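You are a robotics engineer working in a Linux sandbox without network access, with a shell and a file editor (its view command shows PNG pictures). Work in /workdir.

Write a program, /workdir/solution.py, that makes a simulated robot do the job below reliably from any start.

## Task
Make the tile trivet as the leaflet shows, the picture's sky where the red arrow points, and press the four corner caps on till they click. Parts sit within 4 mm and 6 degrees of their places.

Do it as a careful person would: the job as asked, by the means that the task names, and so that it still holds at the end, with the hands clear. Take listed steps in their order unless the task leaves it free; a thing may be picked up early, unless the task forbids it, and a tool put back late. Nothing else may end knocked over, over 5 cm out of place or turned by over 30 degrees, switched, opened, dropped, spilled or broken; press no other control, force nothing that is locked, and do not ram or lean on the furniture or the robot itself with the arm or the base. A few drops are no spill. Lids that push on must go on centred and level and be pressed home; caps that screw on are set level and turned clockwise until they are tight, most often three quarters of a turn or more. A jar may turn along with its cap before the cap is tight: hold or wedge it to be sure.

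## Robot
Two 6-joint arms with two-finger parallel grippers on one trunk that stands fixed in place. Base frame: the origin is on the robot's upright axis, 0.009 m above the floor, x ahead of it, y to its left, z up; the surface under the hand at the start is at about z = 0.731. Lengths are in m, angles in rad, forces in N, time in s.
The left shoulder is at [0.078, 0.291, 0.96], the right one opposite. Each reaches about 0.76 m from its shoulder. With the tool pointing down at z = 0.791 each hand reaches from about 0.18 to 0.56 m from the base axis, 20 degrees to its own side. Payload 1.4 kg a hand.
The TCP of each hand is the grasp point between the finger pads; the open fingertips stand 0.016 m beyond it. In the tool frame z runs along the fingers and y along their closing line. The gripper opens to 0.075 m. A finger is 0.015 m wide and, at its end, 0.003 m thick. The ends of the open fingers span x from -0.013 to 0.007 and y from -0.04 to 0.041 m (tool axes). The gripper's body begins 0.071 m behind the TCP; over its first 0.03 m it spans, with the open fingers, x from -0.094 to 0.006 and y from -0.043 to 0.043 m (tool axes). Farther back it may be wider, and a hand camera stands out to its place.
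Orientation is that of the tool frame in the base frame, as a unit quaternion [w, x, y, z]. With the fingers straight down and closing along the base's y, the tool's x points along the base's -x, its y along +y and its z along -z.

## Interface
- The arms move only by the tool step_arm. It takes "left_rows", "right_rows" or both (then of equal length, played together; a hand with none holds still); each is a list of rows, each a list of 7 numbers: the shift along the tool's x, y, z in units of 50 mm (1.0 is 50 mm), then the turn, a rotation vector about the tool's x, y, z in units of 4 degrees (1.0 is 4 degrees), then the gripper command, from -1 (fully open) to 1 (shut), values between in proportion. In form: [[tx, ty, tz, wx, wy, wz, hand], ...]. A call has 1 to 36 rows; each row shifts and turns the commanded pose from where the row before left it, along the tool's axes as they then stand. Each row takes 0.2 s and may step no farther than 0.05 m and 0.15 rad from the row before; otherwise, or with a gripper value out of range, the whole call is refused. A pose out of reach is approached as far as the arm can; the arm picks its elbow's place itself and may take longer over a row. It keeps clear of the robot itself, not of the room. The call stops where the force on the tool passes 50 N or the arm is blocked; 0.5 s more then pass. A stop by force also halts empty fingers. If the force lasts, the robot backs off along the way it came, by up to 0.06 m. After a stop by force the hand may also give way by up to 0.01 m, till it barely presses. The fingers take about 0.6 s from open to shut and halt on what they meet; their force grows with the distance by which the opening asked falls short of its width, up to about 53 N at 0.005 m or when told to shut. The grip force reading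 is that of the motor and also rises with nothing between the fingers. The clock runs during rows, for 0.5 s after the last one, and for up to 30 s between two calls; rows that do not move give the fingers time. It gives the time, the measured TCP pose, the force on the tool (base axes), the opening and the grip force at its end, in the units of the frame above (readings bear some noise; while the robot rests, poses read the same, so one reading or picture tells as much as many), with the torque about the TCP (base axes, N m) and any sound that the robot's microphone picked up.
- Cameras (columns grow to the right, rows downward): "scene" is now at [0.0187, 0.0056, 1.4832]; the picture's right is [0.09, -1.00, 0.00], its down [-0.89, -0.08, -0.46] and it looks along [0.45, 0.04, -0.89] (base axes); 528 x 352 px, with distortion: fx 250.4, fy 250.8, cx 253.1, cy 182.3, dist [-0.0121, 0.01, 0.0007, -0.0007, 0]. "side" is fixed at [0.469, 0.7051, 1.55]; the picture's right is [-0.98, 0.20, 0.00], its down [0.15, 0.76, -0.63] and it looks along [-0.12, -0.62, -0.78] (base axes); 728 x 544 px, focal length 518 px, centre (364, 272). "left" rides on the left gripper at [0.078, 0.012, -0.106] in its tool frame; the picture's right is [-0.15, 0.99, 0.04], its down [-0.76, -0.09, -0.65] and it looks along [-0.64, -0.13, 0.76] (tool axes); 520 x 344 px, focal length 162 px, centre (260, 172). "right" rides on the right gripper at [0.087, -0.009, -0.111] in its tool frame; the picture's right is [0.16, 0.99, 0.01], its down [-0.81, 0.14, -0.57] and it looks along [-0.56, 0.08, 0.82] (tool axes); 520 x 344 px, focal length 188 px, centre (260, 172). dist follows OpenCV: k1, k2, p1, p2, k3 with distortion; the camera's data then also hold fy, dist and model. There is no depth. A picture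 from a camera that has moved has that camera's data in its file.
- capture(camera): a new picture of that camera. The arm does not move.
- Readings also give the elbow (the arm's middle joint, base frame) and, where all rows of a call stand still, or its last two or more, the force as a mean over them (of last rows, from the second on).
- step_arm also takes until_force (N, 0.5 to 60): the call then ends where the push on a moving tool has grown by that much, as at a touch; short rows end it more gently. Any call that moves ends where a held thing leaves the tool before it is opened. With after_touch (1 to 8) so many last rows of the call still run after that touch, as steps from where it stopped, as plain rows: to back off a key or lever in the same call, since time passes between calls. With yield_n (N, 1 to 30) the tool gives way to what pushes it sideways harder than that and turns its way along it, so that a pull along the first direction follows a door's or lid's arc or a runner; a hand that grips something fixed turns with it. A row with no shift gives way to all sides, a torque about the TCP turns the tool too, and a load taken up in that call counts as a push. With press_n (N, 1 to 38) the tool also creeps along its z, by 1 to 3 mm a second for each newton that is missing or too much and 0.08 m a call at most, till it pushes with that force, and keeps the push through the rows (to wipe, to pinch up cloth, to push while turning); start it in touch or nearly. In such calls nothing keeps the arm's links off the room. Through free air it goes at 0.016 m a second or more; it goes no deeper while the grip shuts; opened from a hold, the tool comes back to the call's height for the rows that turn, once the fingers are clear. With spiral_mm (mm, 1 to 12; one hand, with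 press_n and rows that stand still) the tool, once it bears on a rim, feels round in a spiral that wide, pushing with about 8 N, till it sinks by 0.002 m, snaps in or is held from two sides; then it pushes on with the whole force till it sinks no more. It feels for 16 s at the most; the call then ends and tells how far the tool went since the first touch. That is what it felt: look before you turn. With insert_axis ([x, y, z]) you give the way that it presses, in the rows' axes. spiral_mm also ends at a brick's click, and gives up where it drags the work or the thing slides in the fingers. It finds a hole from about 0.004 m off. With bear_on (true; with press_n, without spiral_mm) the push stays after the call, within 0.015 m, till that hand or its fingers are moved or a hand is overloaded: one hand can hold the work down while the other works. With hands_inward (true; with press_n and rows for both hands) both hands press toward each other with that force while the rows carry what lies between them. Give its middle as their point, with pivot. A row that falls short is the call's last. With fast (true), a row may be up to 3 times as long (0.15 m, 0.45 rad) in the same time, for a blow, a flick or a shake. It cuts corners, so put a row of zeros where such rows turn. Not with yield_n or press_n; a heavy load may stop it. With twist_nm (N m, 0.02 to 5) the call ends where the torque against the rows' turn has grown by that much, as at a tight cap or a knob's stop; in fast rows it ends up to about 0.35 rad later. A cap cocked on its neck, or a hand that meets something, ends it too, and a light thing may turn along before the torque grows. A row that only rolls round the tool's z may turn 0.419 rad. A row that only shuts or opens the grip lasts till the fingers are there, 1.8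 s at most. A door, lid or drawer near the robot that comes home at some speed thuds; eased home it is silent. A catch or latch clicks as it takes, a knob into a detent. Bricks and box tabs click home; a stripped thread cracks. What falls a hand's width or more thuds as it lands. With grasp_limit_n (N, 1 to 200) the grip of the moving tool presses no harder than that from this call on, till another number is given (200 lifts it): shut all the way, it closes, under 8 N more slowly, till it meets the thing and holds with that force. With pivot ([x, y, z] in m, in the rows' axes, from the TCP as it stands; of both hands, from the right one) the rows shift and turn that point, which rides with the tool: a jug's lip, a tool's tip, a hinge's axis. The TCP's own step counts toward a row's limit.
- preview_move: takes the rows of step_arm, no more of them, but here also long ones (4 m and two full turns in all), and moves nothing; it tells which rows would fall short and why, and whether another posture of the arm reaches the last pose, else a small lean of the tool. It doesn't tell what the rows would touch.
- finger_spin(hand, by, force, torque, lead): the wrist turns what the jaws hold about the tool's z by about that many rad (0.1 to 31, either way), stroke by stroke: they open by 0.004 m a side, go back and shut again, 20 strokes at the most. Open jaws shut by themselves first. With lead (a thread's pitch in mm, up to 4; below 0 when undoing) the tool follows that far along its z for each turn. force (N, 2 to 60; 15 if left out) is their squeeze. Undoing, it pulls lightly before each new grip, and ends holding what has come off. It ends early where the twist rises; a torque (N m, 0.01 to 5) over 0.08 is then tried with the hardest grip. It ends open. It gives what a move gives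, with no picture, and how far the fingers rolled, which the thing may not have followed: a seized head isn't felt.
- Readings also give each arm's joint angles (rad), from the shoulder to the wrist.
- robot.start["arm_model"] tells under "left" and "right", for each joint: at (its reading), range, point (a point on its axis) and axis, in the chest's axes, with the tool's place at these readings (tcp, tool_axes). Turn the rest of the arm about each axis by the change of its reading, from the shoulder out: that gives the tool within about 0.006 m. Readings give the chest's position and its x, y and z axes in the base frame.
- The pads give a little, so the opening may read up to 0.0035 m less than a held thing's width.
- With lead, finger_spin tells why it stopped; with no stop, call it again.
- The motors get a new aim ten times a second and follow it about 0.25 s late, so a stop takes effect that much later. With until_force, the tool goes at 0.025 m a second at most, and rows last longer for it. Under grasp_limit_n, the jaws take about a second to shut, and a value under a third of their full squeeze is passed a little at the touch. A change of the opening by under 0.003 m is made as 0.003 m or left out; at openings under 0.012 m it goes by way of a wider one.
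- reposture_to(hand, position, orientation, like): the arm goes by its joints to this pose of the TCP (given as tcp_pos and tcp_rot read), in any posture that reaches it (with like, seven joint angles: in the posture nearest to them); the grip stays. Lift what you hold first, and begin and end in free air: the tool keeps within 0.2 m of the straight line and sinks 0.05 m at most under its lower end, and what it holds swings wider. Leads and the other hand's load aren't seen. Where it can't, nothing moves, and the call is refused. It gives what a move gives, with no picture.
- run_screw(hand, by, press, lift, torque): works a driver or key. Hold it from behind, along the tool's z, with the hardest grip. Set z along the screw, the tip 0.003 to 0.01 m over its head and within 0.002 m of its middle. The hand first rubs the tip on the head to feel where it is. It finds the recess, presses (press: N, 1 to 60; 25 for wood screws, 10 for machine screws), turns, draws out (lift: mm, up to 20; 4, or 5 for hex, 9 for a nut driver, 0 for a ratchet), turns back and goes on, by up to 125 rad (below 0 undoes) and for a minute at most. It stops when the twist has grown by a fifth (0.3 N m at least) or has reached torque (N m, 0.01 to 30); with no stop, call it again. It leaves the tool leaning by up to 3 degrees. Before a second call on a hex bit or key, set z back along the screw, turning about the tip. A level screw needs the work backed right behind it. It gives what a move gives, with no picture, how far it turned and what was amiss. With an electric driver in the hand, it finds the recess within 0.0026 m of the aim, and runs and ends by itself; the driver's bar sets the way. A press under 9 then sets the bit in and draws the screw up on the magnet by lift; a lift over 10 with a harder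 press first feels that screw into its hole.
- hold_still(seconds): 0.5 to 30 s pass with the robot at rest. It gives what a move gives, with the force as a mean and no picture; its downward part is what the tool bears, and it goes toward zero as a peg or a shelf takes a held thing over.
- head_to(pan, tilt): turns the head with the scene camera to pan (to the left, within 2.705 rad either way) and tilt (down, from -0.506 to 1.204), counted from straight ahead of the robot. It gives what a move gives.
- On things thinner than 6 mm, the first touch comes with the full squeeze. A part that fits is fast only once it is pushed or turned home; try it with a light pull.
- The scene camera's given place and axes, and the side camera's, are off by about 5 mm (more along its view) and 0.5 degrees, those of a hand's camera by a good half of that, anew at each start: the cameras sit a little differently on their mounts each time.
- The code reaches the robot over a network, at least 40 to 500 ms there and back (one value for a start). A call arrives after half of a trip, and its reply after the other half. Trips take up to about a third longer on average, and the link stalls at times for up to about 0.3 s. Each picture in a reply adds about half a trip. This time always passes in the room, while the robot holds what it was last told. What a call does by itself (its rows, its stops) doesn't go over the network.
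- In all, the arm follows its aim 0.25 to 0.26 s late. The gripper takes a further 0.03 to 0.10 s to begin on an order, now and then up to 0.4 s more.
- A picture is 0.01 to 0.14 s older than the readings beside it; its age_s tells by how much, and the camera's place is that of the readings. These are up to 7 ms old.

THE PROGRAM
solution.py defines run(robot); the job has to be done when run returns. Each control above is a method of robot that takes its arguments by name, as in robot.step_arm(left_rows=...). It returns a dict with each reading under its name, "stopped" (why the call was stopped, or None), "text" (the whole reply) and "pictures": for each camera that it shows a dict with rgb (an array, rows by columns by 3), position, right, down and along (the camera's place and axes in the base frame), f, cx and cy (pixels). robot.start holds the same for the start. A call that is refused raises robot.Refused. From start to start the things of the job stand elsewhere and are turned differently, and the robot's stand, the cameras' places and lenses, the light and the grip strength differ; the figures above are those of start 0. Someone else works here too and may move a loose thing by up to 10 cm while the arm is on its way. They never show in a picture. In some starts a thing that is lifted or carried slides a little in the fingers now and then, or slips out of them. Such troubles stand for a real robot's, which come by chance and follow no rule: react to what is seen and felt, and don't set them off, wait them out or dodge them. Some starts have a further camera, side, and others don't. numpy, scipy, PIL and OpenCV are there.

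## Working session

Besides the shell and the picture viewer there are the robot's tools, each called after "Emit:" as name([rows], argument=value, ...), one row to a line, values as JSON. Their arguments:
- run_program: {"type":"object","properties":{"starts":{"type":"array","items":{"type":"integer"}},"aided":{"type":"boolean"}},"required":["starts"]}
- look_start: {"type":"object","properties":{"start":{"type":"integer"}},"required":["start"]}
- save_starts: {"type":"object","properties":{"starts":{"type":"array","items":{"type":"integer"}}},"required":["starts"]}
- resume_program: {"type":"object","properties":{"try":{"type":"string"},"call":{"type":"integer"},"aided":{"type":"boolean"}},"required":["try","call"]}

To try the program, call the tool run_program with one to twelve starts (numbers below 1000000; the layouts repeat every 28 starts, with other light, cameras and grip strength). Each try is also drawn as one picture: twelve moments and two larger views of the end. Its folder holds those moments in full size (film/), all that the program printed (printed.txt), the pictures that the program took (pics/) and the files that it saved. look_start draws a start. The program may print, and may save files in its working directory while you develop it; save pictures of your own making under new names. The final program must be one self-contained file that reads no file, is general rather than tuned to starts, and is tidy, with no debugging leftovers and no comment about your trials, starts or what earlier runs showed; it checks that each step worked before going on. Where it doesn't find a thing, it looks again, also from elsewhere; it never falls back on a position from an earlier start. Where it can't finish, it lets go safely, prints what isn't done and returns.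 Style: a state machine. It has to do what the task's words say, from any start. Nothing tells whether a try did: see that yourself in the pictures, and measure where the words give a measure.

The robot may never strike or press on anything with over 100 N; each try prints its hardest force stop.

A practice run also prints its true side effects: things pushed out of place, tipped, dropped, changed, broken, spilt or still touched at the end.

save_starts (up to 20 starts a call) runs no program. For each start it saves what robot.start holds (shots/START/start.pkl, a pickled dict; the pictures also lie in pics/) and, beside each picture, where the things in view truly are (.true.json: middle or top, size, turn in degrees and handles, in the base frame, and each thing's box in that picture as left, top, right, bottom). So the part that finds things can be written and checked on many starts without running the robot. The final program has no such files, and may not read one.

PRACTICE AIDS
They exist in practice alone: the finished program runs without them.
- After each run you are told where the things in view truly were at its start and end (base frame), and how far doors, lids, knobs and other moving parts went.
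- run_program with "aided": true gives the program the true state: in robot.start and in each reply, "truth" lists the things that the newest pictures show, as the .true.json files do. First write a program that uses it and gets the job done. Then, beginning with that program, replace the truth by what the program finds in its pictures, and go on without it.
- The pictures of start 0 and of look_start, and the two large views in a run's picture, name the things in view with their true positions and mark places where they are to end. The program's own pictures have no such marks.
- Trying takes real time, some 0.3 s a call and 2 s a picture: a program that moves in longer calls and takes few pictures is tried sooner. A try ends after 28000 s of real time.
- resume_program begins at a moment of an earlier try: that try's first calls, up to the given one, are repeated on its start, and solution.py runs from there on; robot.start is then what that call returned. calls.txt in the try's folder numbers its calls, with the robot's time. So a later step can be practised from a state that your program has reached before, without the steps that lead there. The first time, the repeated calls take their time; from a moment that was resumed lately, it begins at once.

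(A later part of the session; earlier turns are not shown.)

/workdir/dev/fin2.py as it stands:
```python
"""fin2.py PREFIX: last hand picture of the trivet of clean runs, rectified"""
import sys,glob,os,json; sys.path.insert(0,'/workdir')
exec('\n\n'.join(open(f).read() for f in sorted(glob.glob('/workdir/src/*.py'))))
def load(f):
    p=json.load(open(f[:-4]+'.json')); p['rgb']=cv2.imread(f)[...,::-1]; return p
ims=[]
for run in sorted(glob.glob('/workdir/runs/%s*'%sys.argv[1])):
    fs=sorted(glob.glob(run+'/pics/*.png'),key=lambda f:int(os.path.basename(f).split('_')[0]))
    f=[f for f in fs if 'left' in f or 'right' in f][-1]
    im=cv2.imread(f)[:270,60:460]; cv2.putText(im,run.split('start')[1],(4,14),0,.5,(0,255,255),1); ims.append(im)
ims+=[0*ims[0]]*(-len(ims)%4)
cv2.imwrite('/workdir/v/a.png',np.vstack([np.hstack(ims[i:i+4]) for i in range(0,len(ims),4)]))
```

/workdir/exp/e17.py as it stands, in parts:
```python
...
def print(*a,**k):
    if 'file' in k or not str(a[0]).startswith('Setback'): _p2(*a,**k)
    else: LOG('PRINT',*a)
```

Emit:
run_program(starts=[128,129,130,131,132,133,134,135,136,137,138,139], aided=false)

```text
start 128: the program ran to its end; ended at 1391 s after 1100 calls; force stops 0; side effects: none; picture: runs/051_start128/film.png
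truly, at the start (base frame, m): trivet board middle [0.411, -0.206, 0.749], turned -101.0 degrees; short rail middle [0.283, -0.201, 0.738], turned -105.0 degrees; long rail middle [0.244, -0.102, 0.738], turned -95.0 degrees; short rail middle [0.196, -0.456, 0.738], turned 67.0 degrees; long rail middle [0.37, 0.075, 0.738], turned -119.0 degrees; sun tile middle [0.436, -0.557, 0.736], turned 36.0 degrees; cloud tile middle [0.313, -0.572, 0.736], turned -96.0 degrees; balloon tile middle [0.541, 0.001, 0.736], turned 105.0 degrees; birds tile middle [0.527, -0.489, 0.736], turned -117.0 degrees; peak tile middle [0.583, 0.113, 0.736], turned 143.0 degrees; ridge tile middle [0.452, -0.387, 0.736], turned 90.0 degrees; basket tile middle [0.338, 0.18, 0.736], turned -48.0 degrees; house tile middle [0.414, -0.665, 0.736], turned -41.0 degrees; swan tile middle [0.362, -0.43, 0.736], turned 122.0 degrees; boat tile middle [0.463, 0.077, 0.736], turned 126.0 degrees; fir tile middle [0.455, -0.025, 0.736], turned -84.0 degrees
truly, at the end (base frame, m): trivet board middle [0.411, -0.207, 0.749], turned -100.0 degrees; short rail middle [0.43, -0.104, 0.751], turned 170.0 degrees; long rail middle [0.331, -0.192, 0.752], turned -100.0 degrees; short rail middle [0.393, -0.31, 0.751], turned 170.0 degrees; long rail middle [0.491, -0.222, 0.751], turned 80.0 degrees; sun tile middle [0.472, -0.145, 0.75], turned -100.0 degrees; cloud tile middle [0.463, -0.191, 0.75], turned -100.0 degrees; balloon tile middle [0.455, -0.237, 0.75], turned -100.0 degrees; birds tile middle [0.446, -0.286, 0.75], turned -100.0 degrees; peak tile middle [0.426, -0.137, 0.75], turned -100.0 degrees; ridge tile middle [0.417, -0.183, 0.75], turned -100.0 degrees; basket tile middle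 [0.409, -0.229, 0.75], turned -100.0 degrees; house tile middle [0.4, -0.278, 0.75], turned -100.0 degrees; swan tile middle [0.38, -0.128, 0.75], turned -100.0 degrees; boat tile middle [0.371, -0.174, 0.75], turned -100.0 degrees; fir tile middle [0.363, -0.222, 0.75], turned -100.0 degrees

start 129: the program ran to its end; ended at 1534 s after 1132 calls; force stops 0; side effects: none; picture: runs/051_start129/film.png
truly, at the start (base frame, m): trivet board middle [0.486, 0.057, 0.759], turned -84.0 degrees; short rail middle [0.311, 0.347, 0.749], turned -74.0 degrees; long rail middle [0.348, -0.216, 0.749], turned -97.0 degrees; short rail middle [0.265, 0.1, 0.749], turned -82.0 degrees; long rail middle [0.325, 0.03, 0.749], turned -83.0 degrees; sun tile middle [0.59, -0.423, 0.747], turned 20.0 degrees; cloud tile middle [0.372, 0.474, 0.747], turned 127.0 degrees; balloon tile middle [0.474, -0.223, 0.747], turned 60.0 degrees; birds tile middle [0.615, -0.084, 0.747], turned 5.0 degrees; peak tile middle [0.469, -0.123, 0.747], turned 108.0 degrees; ridge tile middle [0.611, -0.256, 0.747], turned 133.0 degrees; basket tile middle [0.225, 0.41, 0.747], turned 8.0 degrees; house tile middle [0.494, 0.372, 0.747], turned 22.0 degrees; swan tile middle [0.488, 0.274, 0.747], turned -164.0 degrees; boat tile middle [0.64, 0.331, 0.747], turned -10.0 degrees; fir tile middle [0.58, 0.235, 0.747], turned -149.0 degrees
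truly, at the end (base frame, m): trivet board middle [0.44, 0.017, 0.759], turned -71.0 degrees; short rail middle [0.407, 0.111, 0.762], turned 19.0 degrees; long rail middle [0.367, -0.009, 0.762], turned -71.0 degrees; short rail middle [0.473, -0.078, 0.762], turned -161.0 degrees; long rail middle [0.514, 0.042, 0.762], turned -71.0 degrees; sun tile middle [0.461, 0.097, 0.76], turned -71.0 degrees; cloud tile middle [0.476, 0.055, 0.76], turned -71.0 degrees; balloon tile middle [0.49, 0.012, 0.76], turned -71.0 degrees; birds tile middle [0.506, -0.033, 0.76], turned -71.0 degrees; peak tile middle [0.419, 0.082, 0.76], turned -71.0 degrees; ridge tile middle [0.434, 0.04, 0.76], turned -71.0 degrees; basket tile middle [0.448, -0.002, 0.76], turned -71.0 degrees; house tile middle [0.464, -0.048, 0.76], turned -71.0 degrees; swan tile middle [0.377, 0.067, 0.76], turned -71.0 degrees; boat tile middle [0.391, 0.025, 0.76], turned -71.0 degrees; fir tile middle [0.406, -0.017, 0.76], turned -71.0 degrees

start 130: the program ran to its end; ended at 1810 s after 1380 calls; force stops 0; side effects: none; picture: runs/051_start130/film.png
truly, at the start (base frame, m): trivet board middle [0.508, 0.046, 0.751], turned -86.0 degrees; short rail middle [0.38, 0.313, 0.739], turned -77.0 degrees; long rail middle [0.268, 0.026, 0.739], turned -87.0 degrees; short rail middle [0.45, -0.246, 0.739], turned -72.0 degrees; long rail middle [0.32, 0.057, 0.739], turned -90.0 degrees; sun tile middle [0.501, -0.142, 0.737], turned -138.0 degrees; cloud tile middle [0.628, -0.23, 0.737], turned -178.0 degrees; balloon tile middle [0.52, -0.216, 0.737], turned 101.0 degrees; birds tile middle [0.623, -0.306, 0.737], turned 169.0 degrees; peak tile middle [0.486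, -0.404, 0.737], turned -103.0 degrees; ridge tile middle [0.677, 0.421, 0.737], turned 82.0 degrees; basket tile middle [0.332, 0.486, 0.737], turned 168.0 degrees; house tile middle [0.578, 0.237, 0.737], turned 159.0 degrees; swan tile middle [0.573, 0.352, 0.737], turned -140.0 degrees; boat tile middle [0.451, 0.282, 0.737], turned 10.0 degrees; fir tile middle [0.622, -0.135, 0.737], turned -171.0 degrees
truly, at the end (base frame, m): trivet board middle [0.444, 0.046, 0.751], turned -111.0 degrees; short rail middle [0.487, 0.154, 0.754], turned -21.0 degrees; long rail middle [0.528, 0.013, 0.754], turned -111.0 degrees; short rail middle [0.402, -0.062, 0.754], turned 159.0 degrees; long rail middle [0.36, 0.079, 0.754], turned -111.0 degrees; sun tile middle [0.523, 0.1, 0.752], turned -111.0 degrees; cloud tile middle [0.504, 0.052, 0.752], turned -111.0 degrees; balloon tile middle [0.485, 0.004, 0.752], turned -111.0 degrees; birds tile middle [0.465, -0.048, 0.752], turned -111.0 degrees; peak tile middle [0.475, 0.119, 0.752], turned -111.0 degrees; ridge tile middle [0.456, 0.071, 0.752], turned -111.0 degrees; basket tile middle [0.437, 0.023, 0.752], turned -111.0 degrees; house tile middle [0.417, -0.028, 0.752], turned -111.0 degrees; swan tile middle [0.426, 0.138, 0.752], turned -111.0 degrees; boat tile middle [0.408, 0.09, 0.752], turned -111.0 degrees; fir tile middle [0.389, 0.042, 0.752], turned -111.0 degrees
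Setback: the board is not where it was
Setback: stopped in row 5 (left hand): the held thing left the tool; the commanded pose is now the measured one
Setback: something is in the hand's way

start 131: the program ran to its end; ended at 1507 s after 1143 calls; force stops 0; side effects: none; picture: runs/051_start131/film.png
truly, at the start (base frame, m): trivet board middle [0.482, -0.108, 0.754], turned -81.0 degrees; short rail middle [0.277, 0.156, 0.743], turned -73.0 degrees; long rail middle [0.276, -0.044, 0.743], turned -82.0 degrees; short rail middle [0.448, -0.449, 0.743], turned 89.0 degrees; long rail middle [0.352, -0.127, 0.743], turned -81.0 degrees; sun tile middle [0.654, -0.353, 0.741], turned 31.0 degrees; cloud tile middle [0.366, 0.301, 0.741], turned -39.0 degrees; balloon tile middle [0.375, -0.439, 0.741], turned -53.0 degrees; birds tile middle [0.576, 0.244, 0.741], turned 77.0 degrees; peak tile middle [0.553, -0.551, 0.741], turned -45.0 degrees; ridge tile middle [0.543, -0.413, 0.741], turned 143.0 degrees; basket tile middle [0.508, -0.291, 0.741], turned -64.0 degrees; house tile middle [0.476, 0.134, 0.741], turned 10.0 degrees; swan tile middle [0.563, 0.091, 0.741], turned 54.0 degrees; boat tile middle [0.376, -0.34, 0.741], turned -172.0 degrees; fir tile middle [0.438, 0.224, 0.741], turned 38.0 degrees
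truly, at the end (base frame, m): trivet board middle [0.47, -0.141, 0.754], turned -78.0 degrees; short rail middle [0.493, -0.245, 0.757], turned -168.0 degrees; long rail middle [0.551, -0.123, 0.757], turned 102.0 degrees; short rail middle [0.447, -0.036, 0.757], turned -168.0 degrees; long rail middle [0.389, -0.158, 0.757], turned -78.0 degrees; sun tile middle [0.503, -0.059, 0.755], turned -78.0 degrees; cloud tile middle [0.513, -0.105, 0.755], turned -78.0 degrees; balloon tile middle [0.523, -0.152, 0.755], turned -78.0 degrees; birds tile middle [0.534, -0.201, 0.755], turned -78.0 degrees; peak tile middle [0.456, -0.069, 0.755], turned -78.0 degrees; ridge tile middle [0.466, -0.115, 0.755], turned -78.0 degrees; basket tile middle [0.477, -0.162, 0.755], turned -78.0 degrees; house tile middle [0.487, -0.211, 0.755], turned -78.0 degrees; swan tile middle [0.41, -0.079, 0.755], turned -78.0 degrees; boat tile middle [0.419, -0.125, 0.755], turned -78.0 degrees; fir tile middle [0.43, -0.172, 0.755], turned -78.0 degrees
Setback: stopped in row 5 (left hand): the held thing left the tool; the commanded pose is now the measured one

start 132: the program ran to its end; ended at 1586 s after 1203 calls; force stops 0; side effects: none; picture: runs/051_start132/film.png
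truly, at the start (base frame, m): trivet board middle [0.517, 0.106, 0.754], turned -91.0 degrees; short rail middle [0.355, 0.18, 0.743], turned 79.0 degrees; long rail middle [0.323, -0.063, 0.743], turned -92.0 degrees; short rail middle [0.286, 0.157, 0.743], turned -86.0 degrees; long rail middle [0.424, 0.412, 0.743], turned 78.0 degrees; sun tile middle [0.694, 0.451, 0.741], turned -101.0 degrees; cloud tile middle [0.593, 0.407, 0.741], turned 88.0 degrees; balloon tile middle [0.637, 0.321, 0.741], turned 79.0 degrees; birds tile middle [0.453, -0.266, 0.741], turned -137.0 degrees; peak tile middle [0.514, 0.42, 0.741], turned 86.0 degrees; ridge tile middle [0.478, 0.34, 0.741], turned -115.0 degrees; basket tile middle [0.594, -0.107, 0.741], turned 81.0 degrees; house tile middle [0.481, -0.19, 0.741], turned -135.0 degrees; swan tile middle [0.54, 0.508, 0.741], turned 151.0 degrees; boat tile middle [0.35, -0.357, 0.741], turned 37.0 degrees; fir tile middle [0.272, -0.233, 0.741], turned 155.0 degrees
truly, at the end (base frame, m): trivet board middle [0.456, 0.085, 0.754], turned -104.0 degrees; short rail middle [0.431, -0.018, 0.757], turned -14.0 degrees; long rail middle [0.376, 0.105, 0.757], turned 77.0 degrees; short rail middle [0.481, 0.188, 0.757], turned -14.0 degrees; long rail middle [0.535, 0.065, 0.757], turned 76.0 degrees; sun tile middle [0.52, 0.144, 0.755], turned -104.0 degrees; cloud tile middle [0.509, 0.098, 0.755], turned -104.0 degrees; balloon tile middle [0.498, 0.053, 0.755], turned -104.0 degrees; birds tile middle [0.486, 0.004, 0.755], turned -104.0 degrees; peak tile middle [0.474, 0.155, 0.755], turned -104.0 degrees; ridge tile middle [0.463, 0.109, 0.755], turned -104.0 degrees; basket tile middle [0.452, 0.064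, 0.755], turned -104.0 degrees; house tile middle [0.44, 0.015, 0.755], turned -104.0 degrees; swan tile middle [0.429, 0.166, 0.755], turned -104.0 degrees; boat tile middle [0.417, 0.12, 0.755], turned -104.0 degrees; fir tile middle [0.406, 0.075, 0.755], turned -103.0 degrees
Setback: the hand does not get over the tile 1 of row 1

start 133: the program ran to its end; ended at 1716 s after 1240 calls; force stops 0; side effects: none; picture: runs/051_start133/film.png
truly, at the start (base frame, m): trivet board middle [0.463, 0.075, 0.76], turned -91.0 degrees; short rail middle [0.378, 0.373, 0.749], turned -93.0 degrees; long rail middle [0.25, 0.076, 0.749], turned -92.0 degrees; short rail middle [0.343, -0.194, 0.749], turned -95.0 degrees; long rail middle [0.294, -0.009, 0.749], turned -94.0 degrees; sun tile middle [0.42, -0.132, 0.747], turned 84.0 degrees; cloud tile middle [0.306, 0.275, 0.747], turned 152.0 degrees; balloon tile middle [0.571, -0.242, 0.747], turned -99.0 degrees; birds tile middle [0.645, 0.305, 0.747], turned 24.0 degrees; peak tile middle [0.546, 0.353, 0.747], turned 96.0 degrees; ridge tile middle [0.588, -0.144, 0.747], turned -11.0 degrees; basket tile middle [0.519, -0.339, 0.747], turned -25.0 degrees; house tile middle [0.462, 0.299, 0.747], turned 100.0 degrees; swan tile middle [0.474, -0.232, 0.747], turned 6.0 degrees; boat tile middle [0.438, 0.368, 0.747], turned 88.0 degrees; fir tile middle [0.502, 0.44, 0.747], turned -78.0 degrees
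truly, at the end (base frame, m): trivet board middle [0.436, 0.089, 0.76], turned -104.0 degrees; short rail middle [0.464, 0.2, 0.764], turned 166.0 degrees; long rail middle [0.521, 0.067, 0.764], turned 76.0 degrees; short rail middle [0.408, -0.021, 0.764], turned 166.0 degrees; long rail middle [0.351, 0.111, 0.764], turned -104.0 degrees; sun tile middle [0.506, 0.152, 0.761], turned -104.0 degrees; cloud tile middle [0.494, 0.103, 0.761], turned -104.0 degrees; balloon tile middle [0.481, 0.054, 0.761], turned -104.0 degrees; birds tile middle [0.467, 0.001, 0.761], turned -104.0 degrees; peak tile middle [0.457, 0.164, 0.761], turned -104.0 degrees; ridge tile middle [0.445, 0.115, 0.761], turned -104.0 degrees; basket tile middle [0.432, 0.066, 0.761], turned -104.0 degrees; house tile middle [0.419, 0.014, 0.761], turned -104.0 degrees; swan tile middle [0.408, 0.177, 0.761], turned -104.0 degrees; boat tile middle [0.396, 0.128, 0.761], turned -104.0 degrees; fir tile middle [0.383, 0.079, 0.761], turned -104.0 degrees
Setback: stopped in row 3 (left hand): the held thing left the tool; the commanded pose is now the measured one
Setback: stopped in row 7 (right hand): the held thing left the tool; the commanded pose is now the measured one

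start 134: the program ran to its end; ended at 1867 s after 1248 calls; force stops 0; side effects: none; picture: runs/051_start134/film.png
truly, at the start (base frame, m): trivet board middle [0.469, 0.119, 0.752], turned -83.0 degrees; short rail middle [0.617, 0.228, 0.741], turned 79.0 degrees; long rail middle [0.356, -0.198, 0.741], turned 89.0 degrees; short rail middle [0.271, 0.163, 0.741], turned 92.0 degrees; long rail middle [0.336, 0.092, 0.741], turned -81.0 degrees; sun tile middle [0.284, 0.325, 0.739], turned 37.0 degrees; cloud tile middle [0.535, 0.428, 0.739], turned -164.0 degrees; balloon tile middle [0.402, 0.393, 0.739], turned 81.0 degrees; birds tile middle [0.579, -0.283, 0.739], turned -48.0 degrees; peak tile middle [0.302, 0.407, 0.739], turned -96.0 degrees; ridge tile middle [0.451, -0.067, 0.739], turned -80.0 degrees; basket tile middle [0.59, -0.07, 0.739], turned 36.0 degrees; house tile middle [0.428, -0.198, 0.739], turned 99.0 degrees; swan tile middle [0.262, -0.069, 0.739], turned 85.0 degrees; boat tile middle [0.385, -0.351, 0.739], turned 18.0 degrees; fir tile middle [0.444, 0.31, 0.739], turned -47.0 degrees
truly, at the end (base frame, m): trivet board middle [0.455, 0.149, 0.752], turned -87.0 degrees; short rail middle [0.461, 0.043, 0.755], turned -177.0 degrees; long rail middle [0.373, 0.145, 0.755], turned 93.0 degrees; short rail middle [0.45, 0.256, 0.755], turned -177.0 degrees; long rail middle [0.538, 0.153, 0.755], turned -87.0 degrees; sun tile middle [0.501, 0.225, 0.753], turned -87.0 degrees; cloud tile middle [0.503, 0.177, 0.753], turned -87.0 degrees; balloon tile middle [0.505, 0.13, 0.753], turned -87.0 degrees; birds tile middle [0.508, 0.079, 0.753], turned -87.0 degrees; peak tile middle [0.453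, 0.222, 0.753], turned -87.0 degrees; ridge tile middle [0.456, 0.175, 0.753], turned -87.0 degrees; basket tile middle [0.458, 0.127, 0.753], turned -87.0 degrees; house tile middle [0.46, 0.079, 0.753], turned -87.0 degrees; swan tile middle [0.406, 0.22, 0.753], turned -87.0 degrees; boat tile middle [0.408, 0.172, 0.753], turned -87.0 degrees; fir tile middle [0.411, 0.125, 0.753], turned -87.0 degrees
Setback: stopped in row 3 (right hand): the held thing left the tool; the commanded pose is now the measured one

start 135: the program ran to its end; ended at 2069 s after 1600 calls; force stops 0; side effects: none; picture: runs/051_start135/film.png
truly, at the start (base frame, m): trivet board middle [0.561, 0.066, 0.765], turned -91.0 degrees; short rail middle [0.416, 0.119, 0.754], turned -82.0 degrees; long rail middle [0.342, 0.048, 0.754], turned -77.0 degrees; short rail middle [0.453, -0.29, 0.754], turned -72.0 degrees; long rail middle [0.425, 0.345, 0.754], turned -73.0 degrees; sun tile middle [0.591, 0.263, 0.752], turned -97.0 degrees; cloud tile middle [0.439, -0.103, 0.752], turned -50.0 degrees; balloon tile middle [0.358, -0.119, 0.752], turned 106.0 degrees; birds tile middle [0.569, -0.217, 0.752], turned -117.0 degrees; peak tile middle [0.585, 0.364, 0.752], turned 108.0 degrees; ridge tile middle [0.658, -0.156, 0.752], turned -116.0 degrees; basket tile middle [0.502, 0.465, 0.752], turned -154.0 degrees; house tile middle [0.693, -0.304, 0.752], turned 14.0 degrees; swan tile middle [0.565, -0.44, 0.752], turned 80.0 degrees; boat tile middle [0.349, 0.255, 0.752], turned 171.0 degrees; fir tile middle [0.489, 0.364, 0.752], turned 20.0 degrees
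truly, at the end (base frame, m): trivet board middle [0.448, 0.193, 0.765], turned -93.0 degrees; short rail middle [0.455, 0.301, 0.768], turned 177.0 degrees; long rail middle [0.532, 0.189, 0.768], turned -93.0 degrees; short rail middle [0.443, 0.085, 0.768], turned -3.0 degrees; long rail middle [0.365, 0.198, 0.768], turned 87.0 degrees; sun tile middle [0.502, 0.264, 0.766], turned -93.0 degrees; cloud tile middle [0.499, 0.216, 0.766], turned -93.0 degrees; balloon tile middle [0.497, 0.168, 0.766], turned -93.0 degrees; birds tile middle [0.494, 0.117, 0.766], turned -93.0 degrees; peak tile middle [0.454, 0.267, 0.766], turned -93.0 degrees; ridge tile middle [0.451, 0.219, 0.766], turned -93.0 degrees; basket tile middle [0.449, 0.171, 0.766], turned -93.0 degrees; house tile middle [0.445, 0.119, 0.766], turned -93.0 degrees; swan tile middle [0.406, 0.269, 0.766], turned -93.0 degrees; boat tile middle [0.403, 0.221, 0.766], turned -93.0 degrees; fir tile middle [0.4, 0.173, 0.766], turned -93.0 degrees
Setback: the cap does not go onto its peg

start 136: the program ran to its end; ended at 1933 s after 1244 calls; force stops 0; side effects: none; picture: runs/051_start136/film.png
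truly, at the start (base frame, m): trivet board middle [0.482, 0.033, 0.754], turned -91.0 degrees; short rail middle [0.347, 0.265, 0.744], turned -74.0 degrees; long rail middle [0.29, -0.051, 0.744], turned -83.0 degrees; short rail middle [0.378, -0.245, 0.744], turned -107.0 degrees; long rail middle [0.325, 0.045, 0.744], turned -87.0 degrees; sun tile middle [0.553, 0.286, 0.742], turned 62.0 degrees; cloud tile middle [0.512, 0.35, 0.742], turned 98.0 degrees; balloon tile middle [0.503, -0.126, 0.742], turned 85.0 degrees; birds tile middle [0.616, 0.338, 0.742], turned -9.0 degrees; peak tile middle [0.645, -0.231, 0.742], turned -129.0 degrees; ridge tile middle [0.634, -0.144, 0.742], turned 76.0 degrees; basket tile middle [0.408, 0.428, 0.742], turned -116.0 degrees; house tile middle [0.272, 0.306, 0.742], turned -164.0 degrees; swan tile middle [0.502, -0.284, 0.742], turned -40.0 degrees; boat tile middle [0.448, 0.34, 0.742], turned 22.0 degrees; fir tile middle [0.532, -0.209, 0.742], turned 24.0 degrees
truly, at the end (base frame, m): trivet board middle [0.446, 0.048, 0.754], turned -77.0 degrees; short rail middle [0.424, 0.146, 0.757], turned 13.0 degrees; long rail middle [0.522, 0.065, 0.757], turned -77.0 degrees; short rail middle [0.468, -0.05, 0.757], turned -167.0 degrees; long rail middle [0.37, 0.03, 0.757], turned -77.0 degrees; sun tile middle [0.476, 0.125, 0.755], turned -77.0 degrees; cloud tile middle [0.486, 0.081, 0.755], turned -77.0 degrees; balloon tile middle [0.495, 0.038, 0.755], turned -77.0 degrees; birds tile middle [0.506, -0.009, 0.755], turned -77.0 degrees; peak tile middle [0.432, 0.115, 0.755], turned -77.0 degrees; ridge tile middle [0.442, 0.071, 0.755], turned -77.0 degrees; basket tile middle [0.452, 0.028,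 0.755], turned -77.0 degrees; house tile middle [0.462, -0.018, 0.755], turned -77.0 degrees; swan tile middle [0.389, 0.105, 0.755], turned -77.0 degrees; boat tile middle [0.398, 0.062, 0.755], turned -77.0 degrees; fir tile middle [0.408, 0.018, 0.755], turned -77.0 degrees
Setback: stopped in row 4 (left hand): the held thing left the tool; the commanded pose is now the measured one
Setback: the tile 4 of row 2 is not where it was seen
Setback: stopped in row 10 (left hand): the held thing left the tool; the commanded pose is now the measured one
Setback: the tile 4 of row 2 is not where it was seen
Setback: stopped in row 9 (right hand): the held thing left the tool; the commanded pose is now the measured one

start 137: the program ran to its end; ended at 2100 s after 1332 calls; force stops 0; side effects: none; picture: runs/051_start137/film.png
truly, at the start (base frame, m): trivet board middle [0.434, 0.04, 0.758], turned 96.0 degrees; short rail middle [0.312, -0.022, 0.747], turned -87.0 degrees; long rail middle [0.252, 0.095, 0.747], turned -83.0 degrees; short rail middle [0.314, 0.259, 0.747], turned -96.0 degrees; long rail middle [0.399, -0.292, 0.747], turned -84.0 degrees; sun tile middle [0.474, -0.297, 0.745], turned 159.0 degrees; cloud tile middle [0.404, 0.219, 0.745], turned -109.0 degrees; balloon tile middle [0.342, -0.374, 0.745], turned 176.0 degrees; birds tile middle [0.56, -0.456, 0.745], turned -4.0 degrees; peak tile middle [0.612, -0.347, 0.745], turned -58.0 degrees; ridge tile middle [0.588, -0.066, 0.745], turned 88.0 degrees; basket tile middle [0.439, 0.428, 0.745], turned -27.0 degrees; house tile middle [0.38, 0.317, 0.745], turned 166.0 degrees; swan tile middle [0.576, 0.029, 0.745], turned -165.0 degrees; boat tile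 middle [0.244, 0.264, 0.745], turned 47.0 degrees; fir tile middle [0.545, 0.447, 0.745], turned -13.0 degrees
truly, at the end (base frame, m): trivet board middle [0.408, 0.057, 0.758], turned 84.0 degrees; short rail middle [0.396, -0.05, 0.761], turned 174.0 degrees; long rail middle [0.325, 0.066, 0.761], turned -96.0 degrees; short rail middle [0.419, 0.164, 0.761], turned -6.0 degrees; long rail middle [0.491, 0.048, 0.761], turned -96.0 degrees; sun tile middle [0.351, -0.011, 0.759], turned 84.0 degrees; cloud tile middle [0.356, 0.037, 0.759], turned 84.0 degrees; balloon tile middle [0.361, 0.085, 0.759], turned 84.0 degrees; birds tile middle [0.366, 0.133, 0.759], turned 84.0 degrees; peak tile middle [0.398, -0.016, 0.759], turned 84.0 degrees; ridge tile middle [0.404, 0.032, 0.759], turned 84.0 degrees; basket tile middle [0.409, 0.08, 0.759], turned 84.0 degrees; house tile middle [0.414, 0.13, 0.759], turned 84.0 degrees; swan tile middle [0.446, -0.021, 0.759], turned 84.0 degrees; boat tile middle [0.452, 0.027, 0.759], turned 84.0 degrees; fir tile middle [0.457, 0.074, 0.759], turned 84.0 degrees
Setback: the board is not where it was

start 138: the program ran to its end; ended at 2049 s after 1204 calls; force stops 0; side effects: none; picture: runs/051_start138/film.png
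truly, at the start (base frame, m): trivet board middle [0.452, -0.067, 0.762], turned -73.0 degrees; short rail middle [0.253, -0.122, 0.751], turned 97.0 degrees; long rail middle [0.328, 0.167, 0.751], turned 102.0 degrees; short rail middle [0.419, -0.309, 0.751], turned -80.0 degrees; long rail middle [0.323, -0.086, 0.751], turned -71.0 degrees; sun tile middle [0.374, 0.211, 0.749], turned 122.0 degrees; cloud tile middle [0.488, -0.317, 0.749], turned -33.0 degrees; balloon tile middle [0.466, 0.246, 0.749], turned 180.0 degrees; birds tile middle [0.583, -0.27, 0.749], turned 110.0 degrees; peak tile middle [0.639, -0.187, 0.749], turned -84.0 degrees; ridge tile middle [0.45, -0.512, 0.749], turned -71.0 degrees; basket tile middle [0.555, 0.219, 0.749], turned -156.0 degrees; house tile middle [0.352, 0.312, 0.749], turned 28.0 degrees; swan tile middle [0.325, -0.396, 0.749], turned 70.0 degrees; boat tile middle [0.483, -0.438, 0.749], turned -118.0 degrees; fir tile middle [0.625, -0.346, 0.749], turned 57.0 degrees
truly, at the end (base frame, m): trivet board middle [0.452, -0.067, 0.761], turned -73.0 degrees; short rail middle [0.422, 0.032, 0.764], turned -163.0 degrees; long rail middle [0.375, -0.091, 0.764], turned 107.0 degrees; short rail middle [0.483, -0.167, 0.764], turned 17.0 degrees; long rail middle [0.529, -0.044, 0.764], turned -73.0 degrees; sun tile middle [0.477, 0.014, 0.762], turned -73.0 degrees; cloud tile middle [0.491, -0.03, 0.762], turned -73.0 degrees; balloon tile middle [0.504, -0.074, 0.762], turned -73.0 degrees; birds tile middle [0.519, -0.121, 0.762], turned -73.0 degrees; peak tile middle [0.433, 0.001, 0.762], turned -73.0 degrees; ridge tile middle [0.447, -0.043, 0.762], turned -73.0 degrees; basket tile middle [0.46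, -0.087, 0.762], turned -73.0 degrees; house tile middle [0.474, -0.134, 0.762], turned -73.0 degrees; swan tile middle [0.389, -0.012, 0.762], turned -73.0 degrees; boat tile middle [0.402, -0.057, 0.762], turned -73.0 degrees; fir tile middle [0.416, -0.101, 0.762], turned -73.0 degrees

start 139: the program ran to its end; ended at 2336 s after 1649 calls; force stops 0; side effects: none; picture: runs/051_start139/film.png
truly, at the start (base frame, m): trivet board middle [0.528, -0.031, 0.749], turned -79.0 degrees; short rail middle [0.36, 0.192, 0.738], turned -79.0 degrees; long rail middle [0.314, -0.075, 0.738], turned -86.0 degrees; short rail middle [0.504, -0.34, 0.738], turned -109.0 degrees; long rail middle [0.381, -0.089, 0.738], turned -78.0 degrees; sun tile middle [0.558, -0.202, 0.736], turned -134.0 degrees; cloud tile middle [0.545, -0.482, 0.736], turned 158.0 degrees; balloon tile middle [0.442, 0.164, 0.736], turned -162.0 degrees; birds tile middle [0.708, -0.374, 0.736], turned -100.0 degrees; peak tile middle [0.333, 0.365, 0.736], turned -140.0 degrees; ridge tile middle [0.261, 0.141, 0.736], turned -166.0 degrees; basket tile middle [0.532, 0.323, 0.736], turned 166.0 degrees; house tile middle [0.54, 0.203, 0.736], turned 100.0 degrees; swan tile middle [0.41, -0.387, 0.736], turned -155.0 degrees; boat tile middle [0.651, -0.213, 0.736], turned 97.0 degrees; fir tile middle [0.554, 0.426, 0.736], turned -177.0 degrees
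truly, at the end (base frame, m): trivet board middle [0.428, -0.018, 0.749], turned -51.0 degrees; short rail middle [0.359, 0.067, 0.752], turned 39.0 degrees; long rail middle [0.362, -0.071, 0.752], turned -51.0 degrees; short rail middle [0.497, -0.103, 0.752], turned -141.0 degrees; long rail middle [0.494, 0.035, 0.752], turned -51.0 degrees; sun tile middle [0.42, 0.072, 0.75], turned -51.0 degrees; cloud tile middle [0.451, 0.034, 0.75], turned -51.0 degrees; balloon tile middle [0.481, -0.004, 0.75], turned -51.0 degrees; birds tile middle [0.514, -0.044, 0.75], turned -51.0 degrees; peak tile middle [0.382, 0.041, 0.75], turned -51.0 degrees; ridge tile middle [0.413, 0.003, 0.75], turned -51.0 degrees; basket tile middle [0.444, -0.035, 0.75], turned -51.0 degrees; house tile middle [0.476, -0.075, 0.75], turned -51.0 degrees; swan tile middle [0.344, 0.01, 0.75], turned -51.0 degrees; boat tile middle [0.375, -0.028, 0.75], turned -51.0 degrees; fir tile middle [0.406, -0.065, 0.75], turned -51.0 degrees
Setback: the tile 4 of row 2 is not where it was seen
Setback: the cap does not click
```

```bash
cd /workdir && cmp solution.py runs/051_start128/solution.py && echo same; cat > dev/r3.py <<'E'
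import numpy as np
# board x y turn | 4 rails | sun cloud balloon birds peak ridge basket house swan boat fir (mm)
D={
128:"411 -207 -100 430 -104 331 -192 393 -310 491 -222 472 -145 463 -191 455 -237 446 -286 426 -137 417 -183 409 -229 400 -278 380 -128 371 -174 363 -222",
129:"440 17 -71 407 111 367 -9 473 -78 514 42 461 97 476 55 490 12 506 -33 419 82 434 40 448 -2 464 -48 377 67 391 25 406 -17",
130:"444 46 -111 487 154 528 13 402 -62 360 79 523 100 504 52 485 4 465 -48 475 119 456 71 437 23 417 -28 426 138 408 90 389 42",
131:"470 -141 -78 493 -245 551 -123 447 -36 389 -158 503 -59 513 -105 523 -152 534 -201 456 -69 466 -115 477 -162 487 -211 410 -79 419 -125 430 -172",
132:"456 85 -104 431 -18 376 105 481 188 535 65 520 144 509 98 498 53 486 4 474 155 463 109 452 64 440 15 429 166 417 120 406 75",
133:"436 89 -104 464 200 521 67 408 -21 351 111 506 152 494 103 481 54 467 1 457 164 445 115 432 66 419 14 408 177 396 128 383 79",
134:"455 149 -87 461 43 373 145 450 256 538 153 501 225 503 177 505 130 508 79 453 222 456 175 458 127 460 79 406 220 408 172 411 125",
135:"448 193 -93 455 301 532 189 443 85 365 198 502 264 499 216 497 168 494 117 454 267 451 219 449 171 445 119 406 269 403 221 400 173",
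136:"446 48 -77 424 146 522 65 468 -50 370 30 476 125 486 81 495 38 506 -9 432 115 442 71 452 28 462 -18 389 105 398 62 408 18",
137:"408 57 84 396 -50 325 66 419 164 491 48 351 -11 356 37 361 85 366 133 398 -16 404 32 409 80 414 130 446 -21 452 27 457 74",
138:"452 -67 -73 422 32 375 -91 483 -167 529 -44 477 14 491 -30 504 -74 519 -121 433 1 447 -43 460 -87 474 -134 389 -12 402 -57 416 -101",
139:"428 -18 -51 359 67 362 -71 497 -103 494 35 420 72 451 34 481 -4 514 -44 382 41 413 3 444 -35 476 -75 344 10 375 -28 406 -65"}
for s,t in D.items():
    v=np.array(t.split(),float); b=v[0]+1j*v[1]; p=(v[3::2]+1j*v[4::2]-b)*np.exp(-1j*np.radians(v[2]))
    R=np.array([107,-107,83j,-83j]); want=R[np.abs(p[:4,None]-R).argmin(1)]
    k=(p[:4]*want.conj()).sum()/(abs(want)**2).sum()
    g=np.array([(c-1.5)+1j*(1-r) for r in range(3) for c in range(4)])[:11]*48.4
    print(s,'rails',len(set(want)),'scale %.3f rail %.1f mm, tile %.1f mm'%(abs(k),abs(p[:4]-k*want).max(),abs(p[4:]-k*g).max()))
E
python dev/r3.py; python dev/fin2.py 051; cp v/a.png v/fin051.png; cat runs/051_*/printed.txt | sed -E 's/row [0-9]+ \((left|right) hand\)//' | sort | uniq -c; ls runs/051_start139/film
```

```text
same
128 rails 4 scale 0.979 rail 0.8 mm, tile 2.9 mm
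129 rails 4 scale 0.936 rail 0.8 mm, tile 2.7 mm
130 rails 4 scale 1.086 rail 0.5 mm, tile 3.7 mm
131 rails 4 scale 0.999 rail 0.7 mm, tile 3.6 mm
132 rails 4 scale 0.989 rail 0.8 mm, tile 3.0 mm
133 rails 4 scale 1.063 rail 0.9 mm, tile 3.9 mm
134 rails 4 scale 0.996 rail 0.8 mm, tile 3.9 mm
135 rails 4 scale 1.010 rail 1.1 mm, tile 3.3 mm
136 rails 4 scale 0.939 rail 0.8 mm, tile 2.6 mm
137 rails 4 scale 1.006 rail 0.5 mm, tile 2.8 mm
138 rails 4 scale 0.972 rail 0.8 mm, tile 3.1 mm
139 rails 4 scale 1.022 rail 0.3 mm, tile 3.5 mm
      1 Setback: something is in the hand's way
      8 Setback: stopped in : the held thing left the tool; the commanded pose is now the measured one
      2 Setback: the board is not where it was
      1 Setback: the cap does not click
      1 Setback: the cap does not go onto its peg
      1 Setback: the hand does not get over the tile 1 of row 1
      3 Setback: the tile 4 of row 2 is not where it was seen
00_0s.png
01_103s.png
02_320s.png
03_597s.png
04_843s.png
05_1106s.png
06_1376s.png
07_1552s.png
08_1798s.png
09_1960s.png
10_2216s.png
11_2336s.png
```

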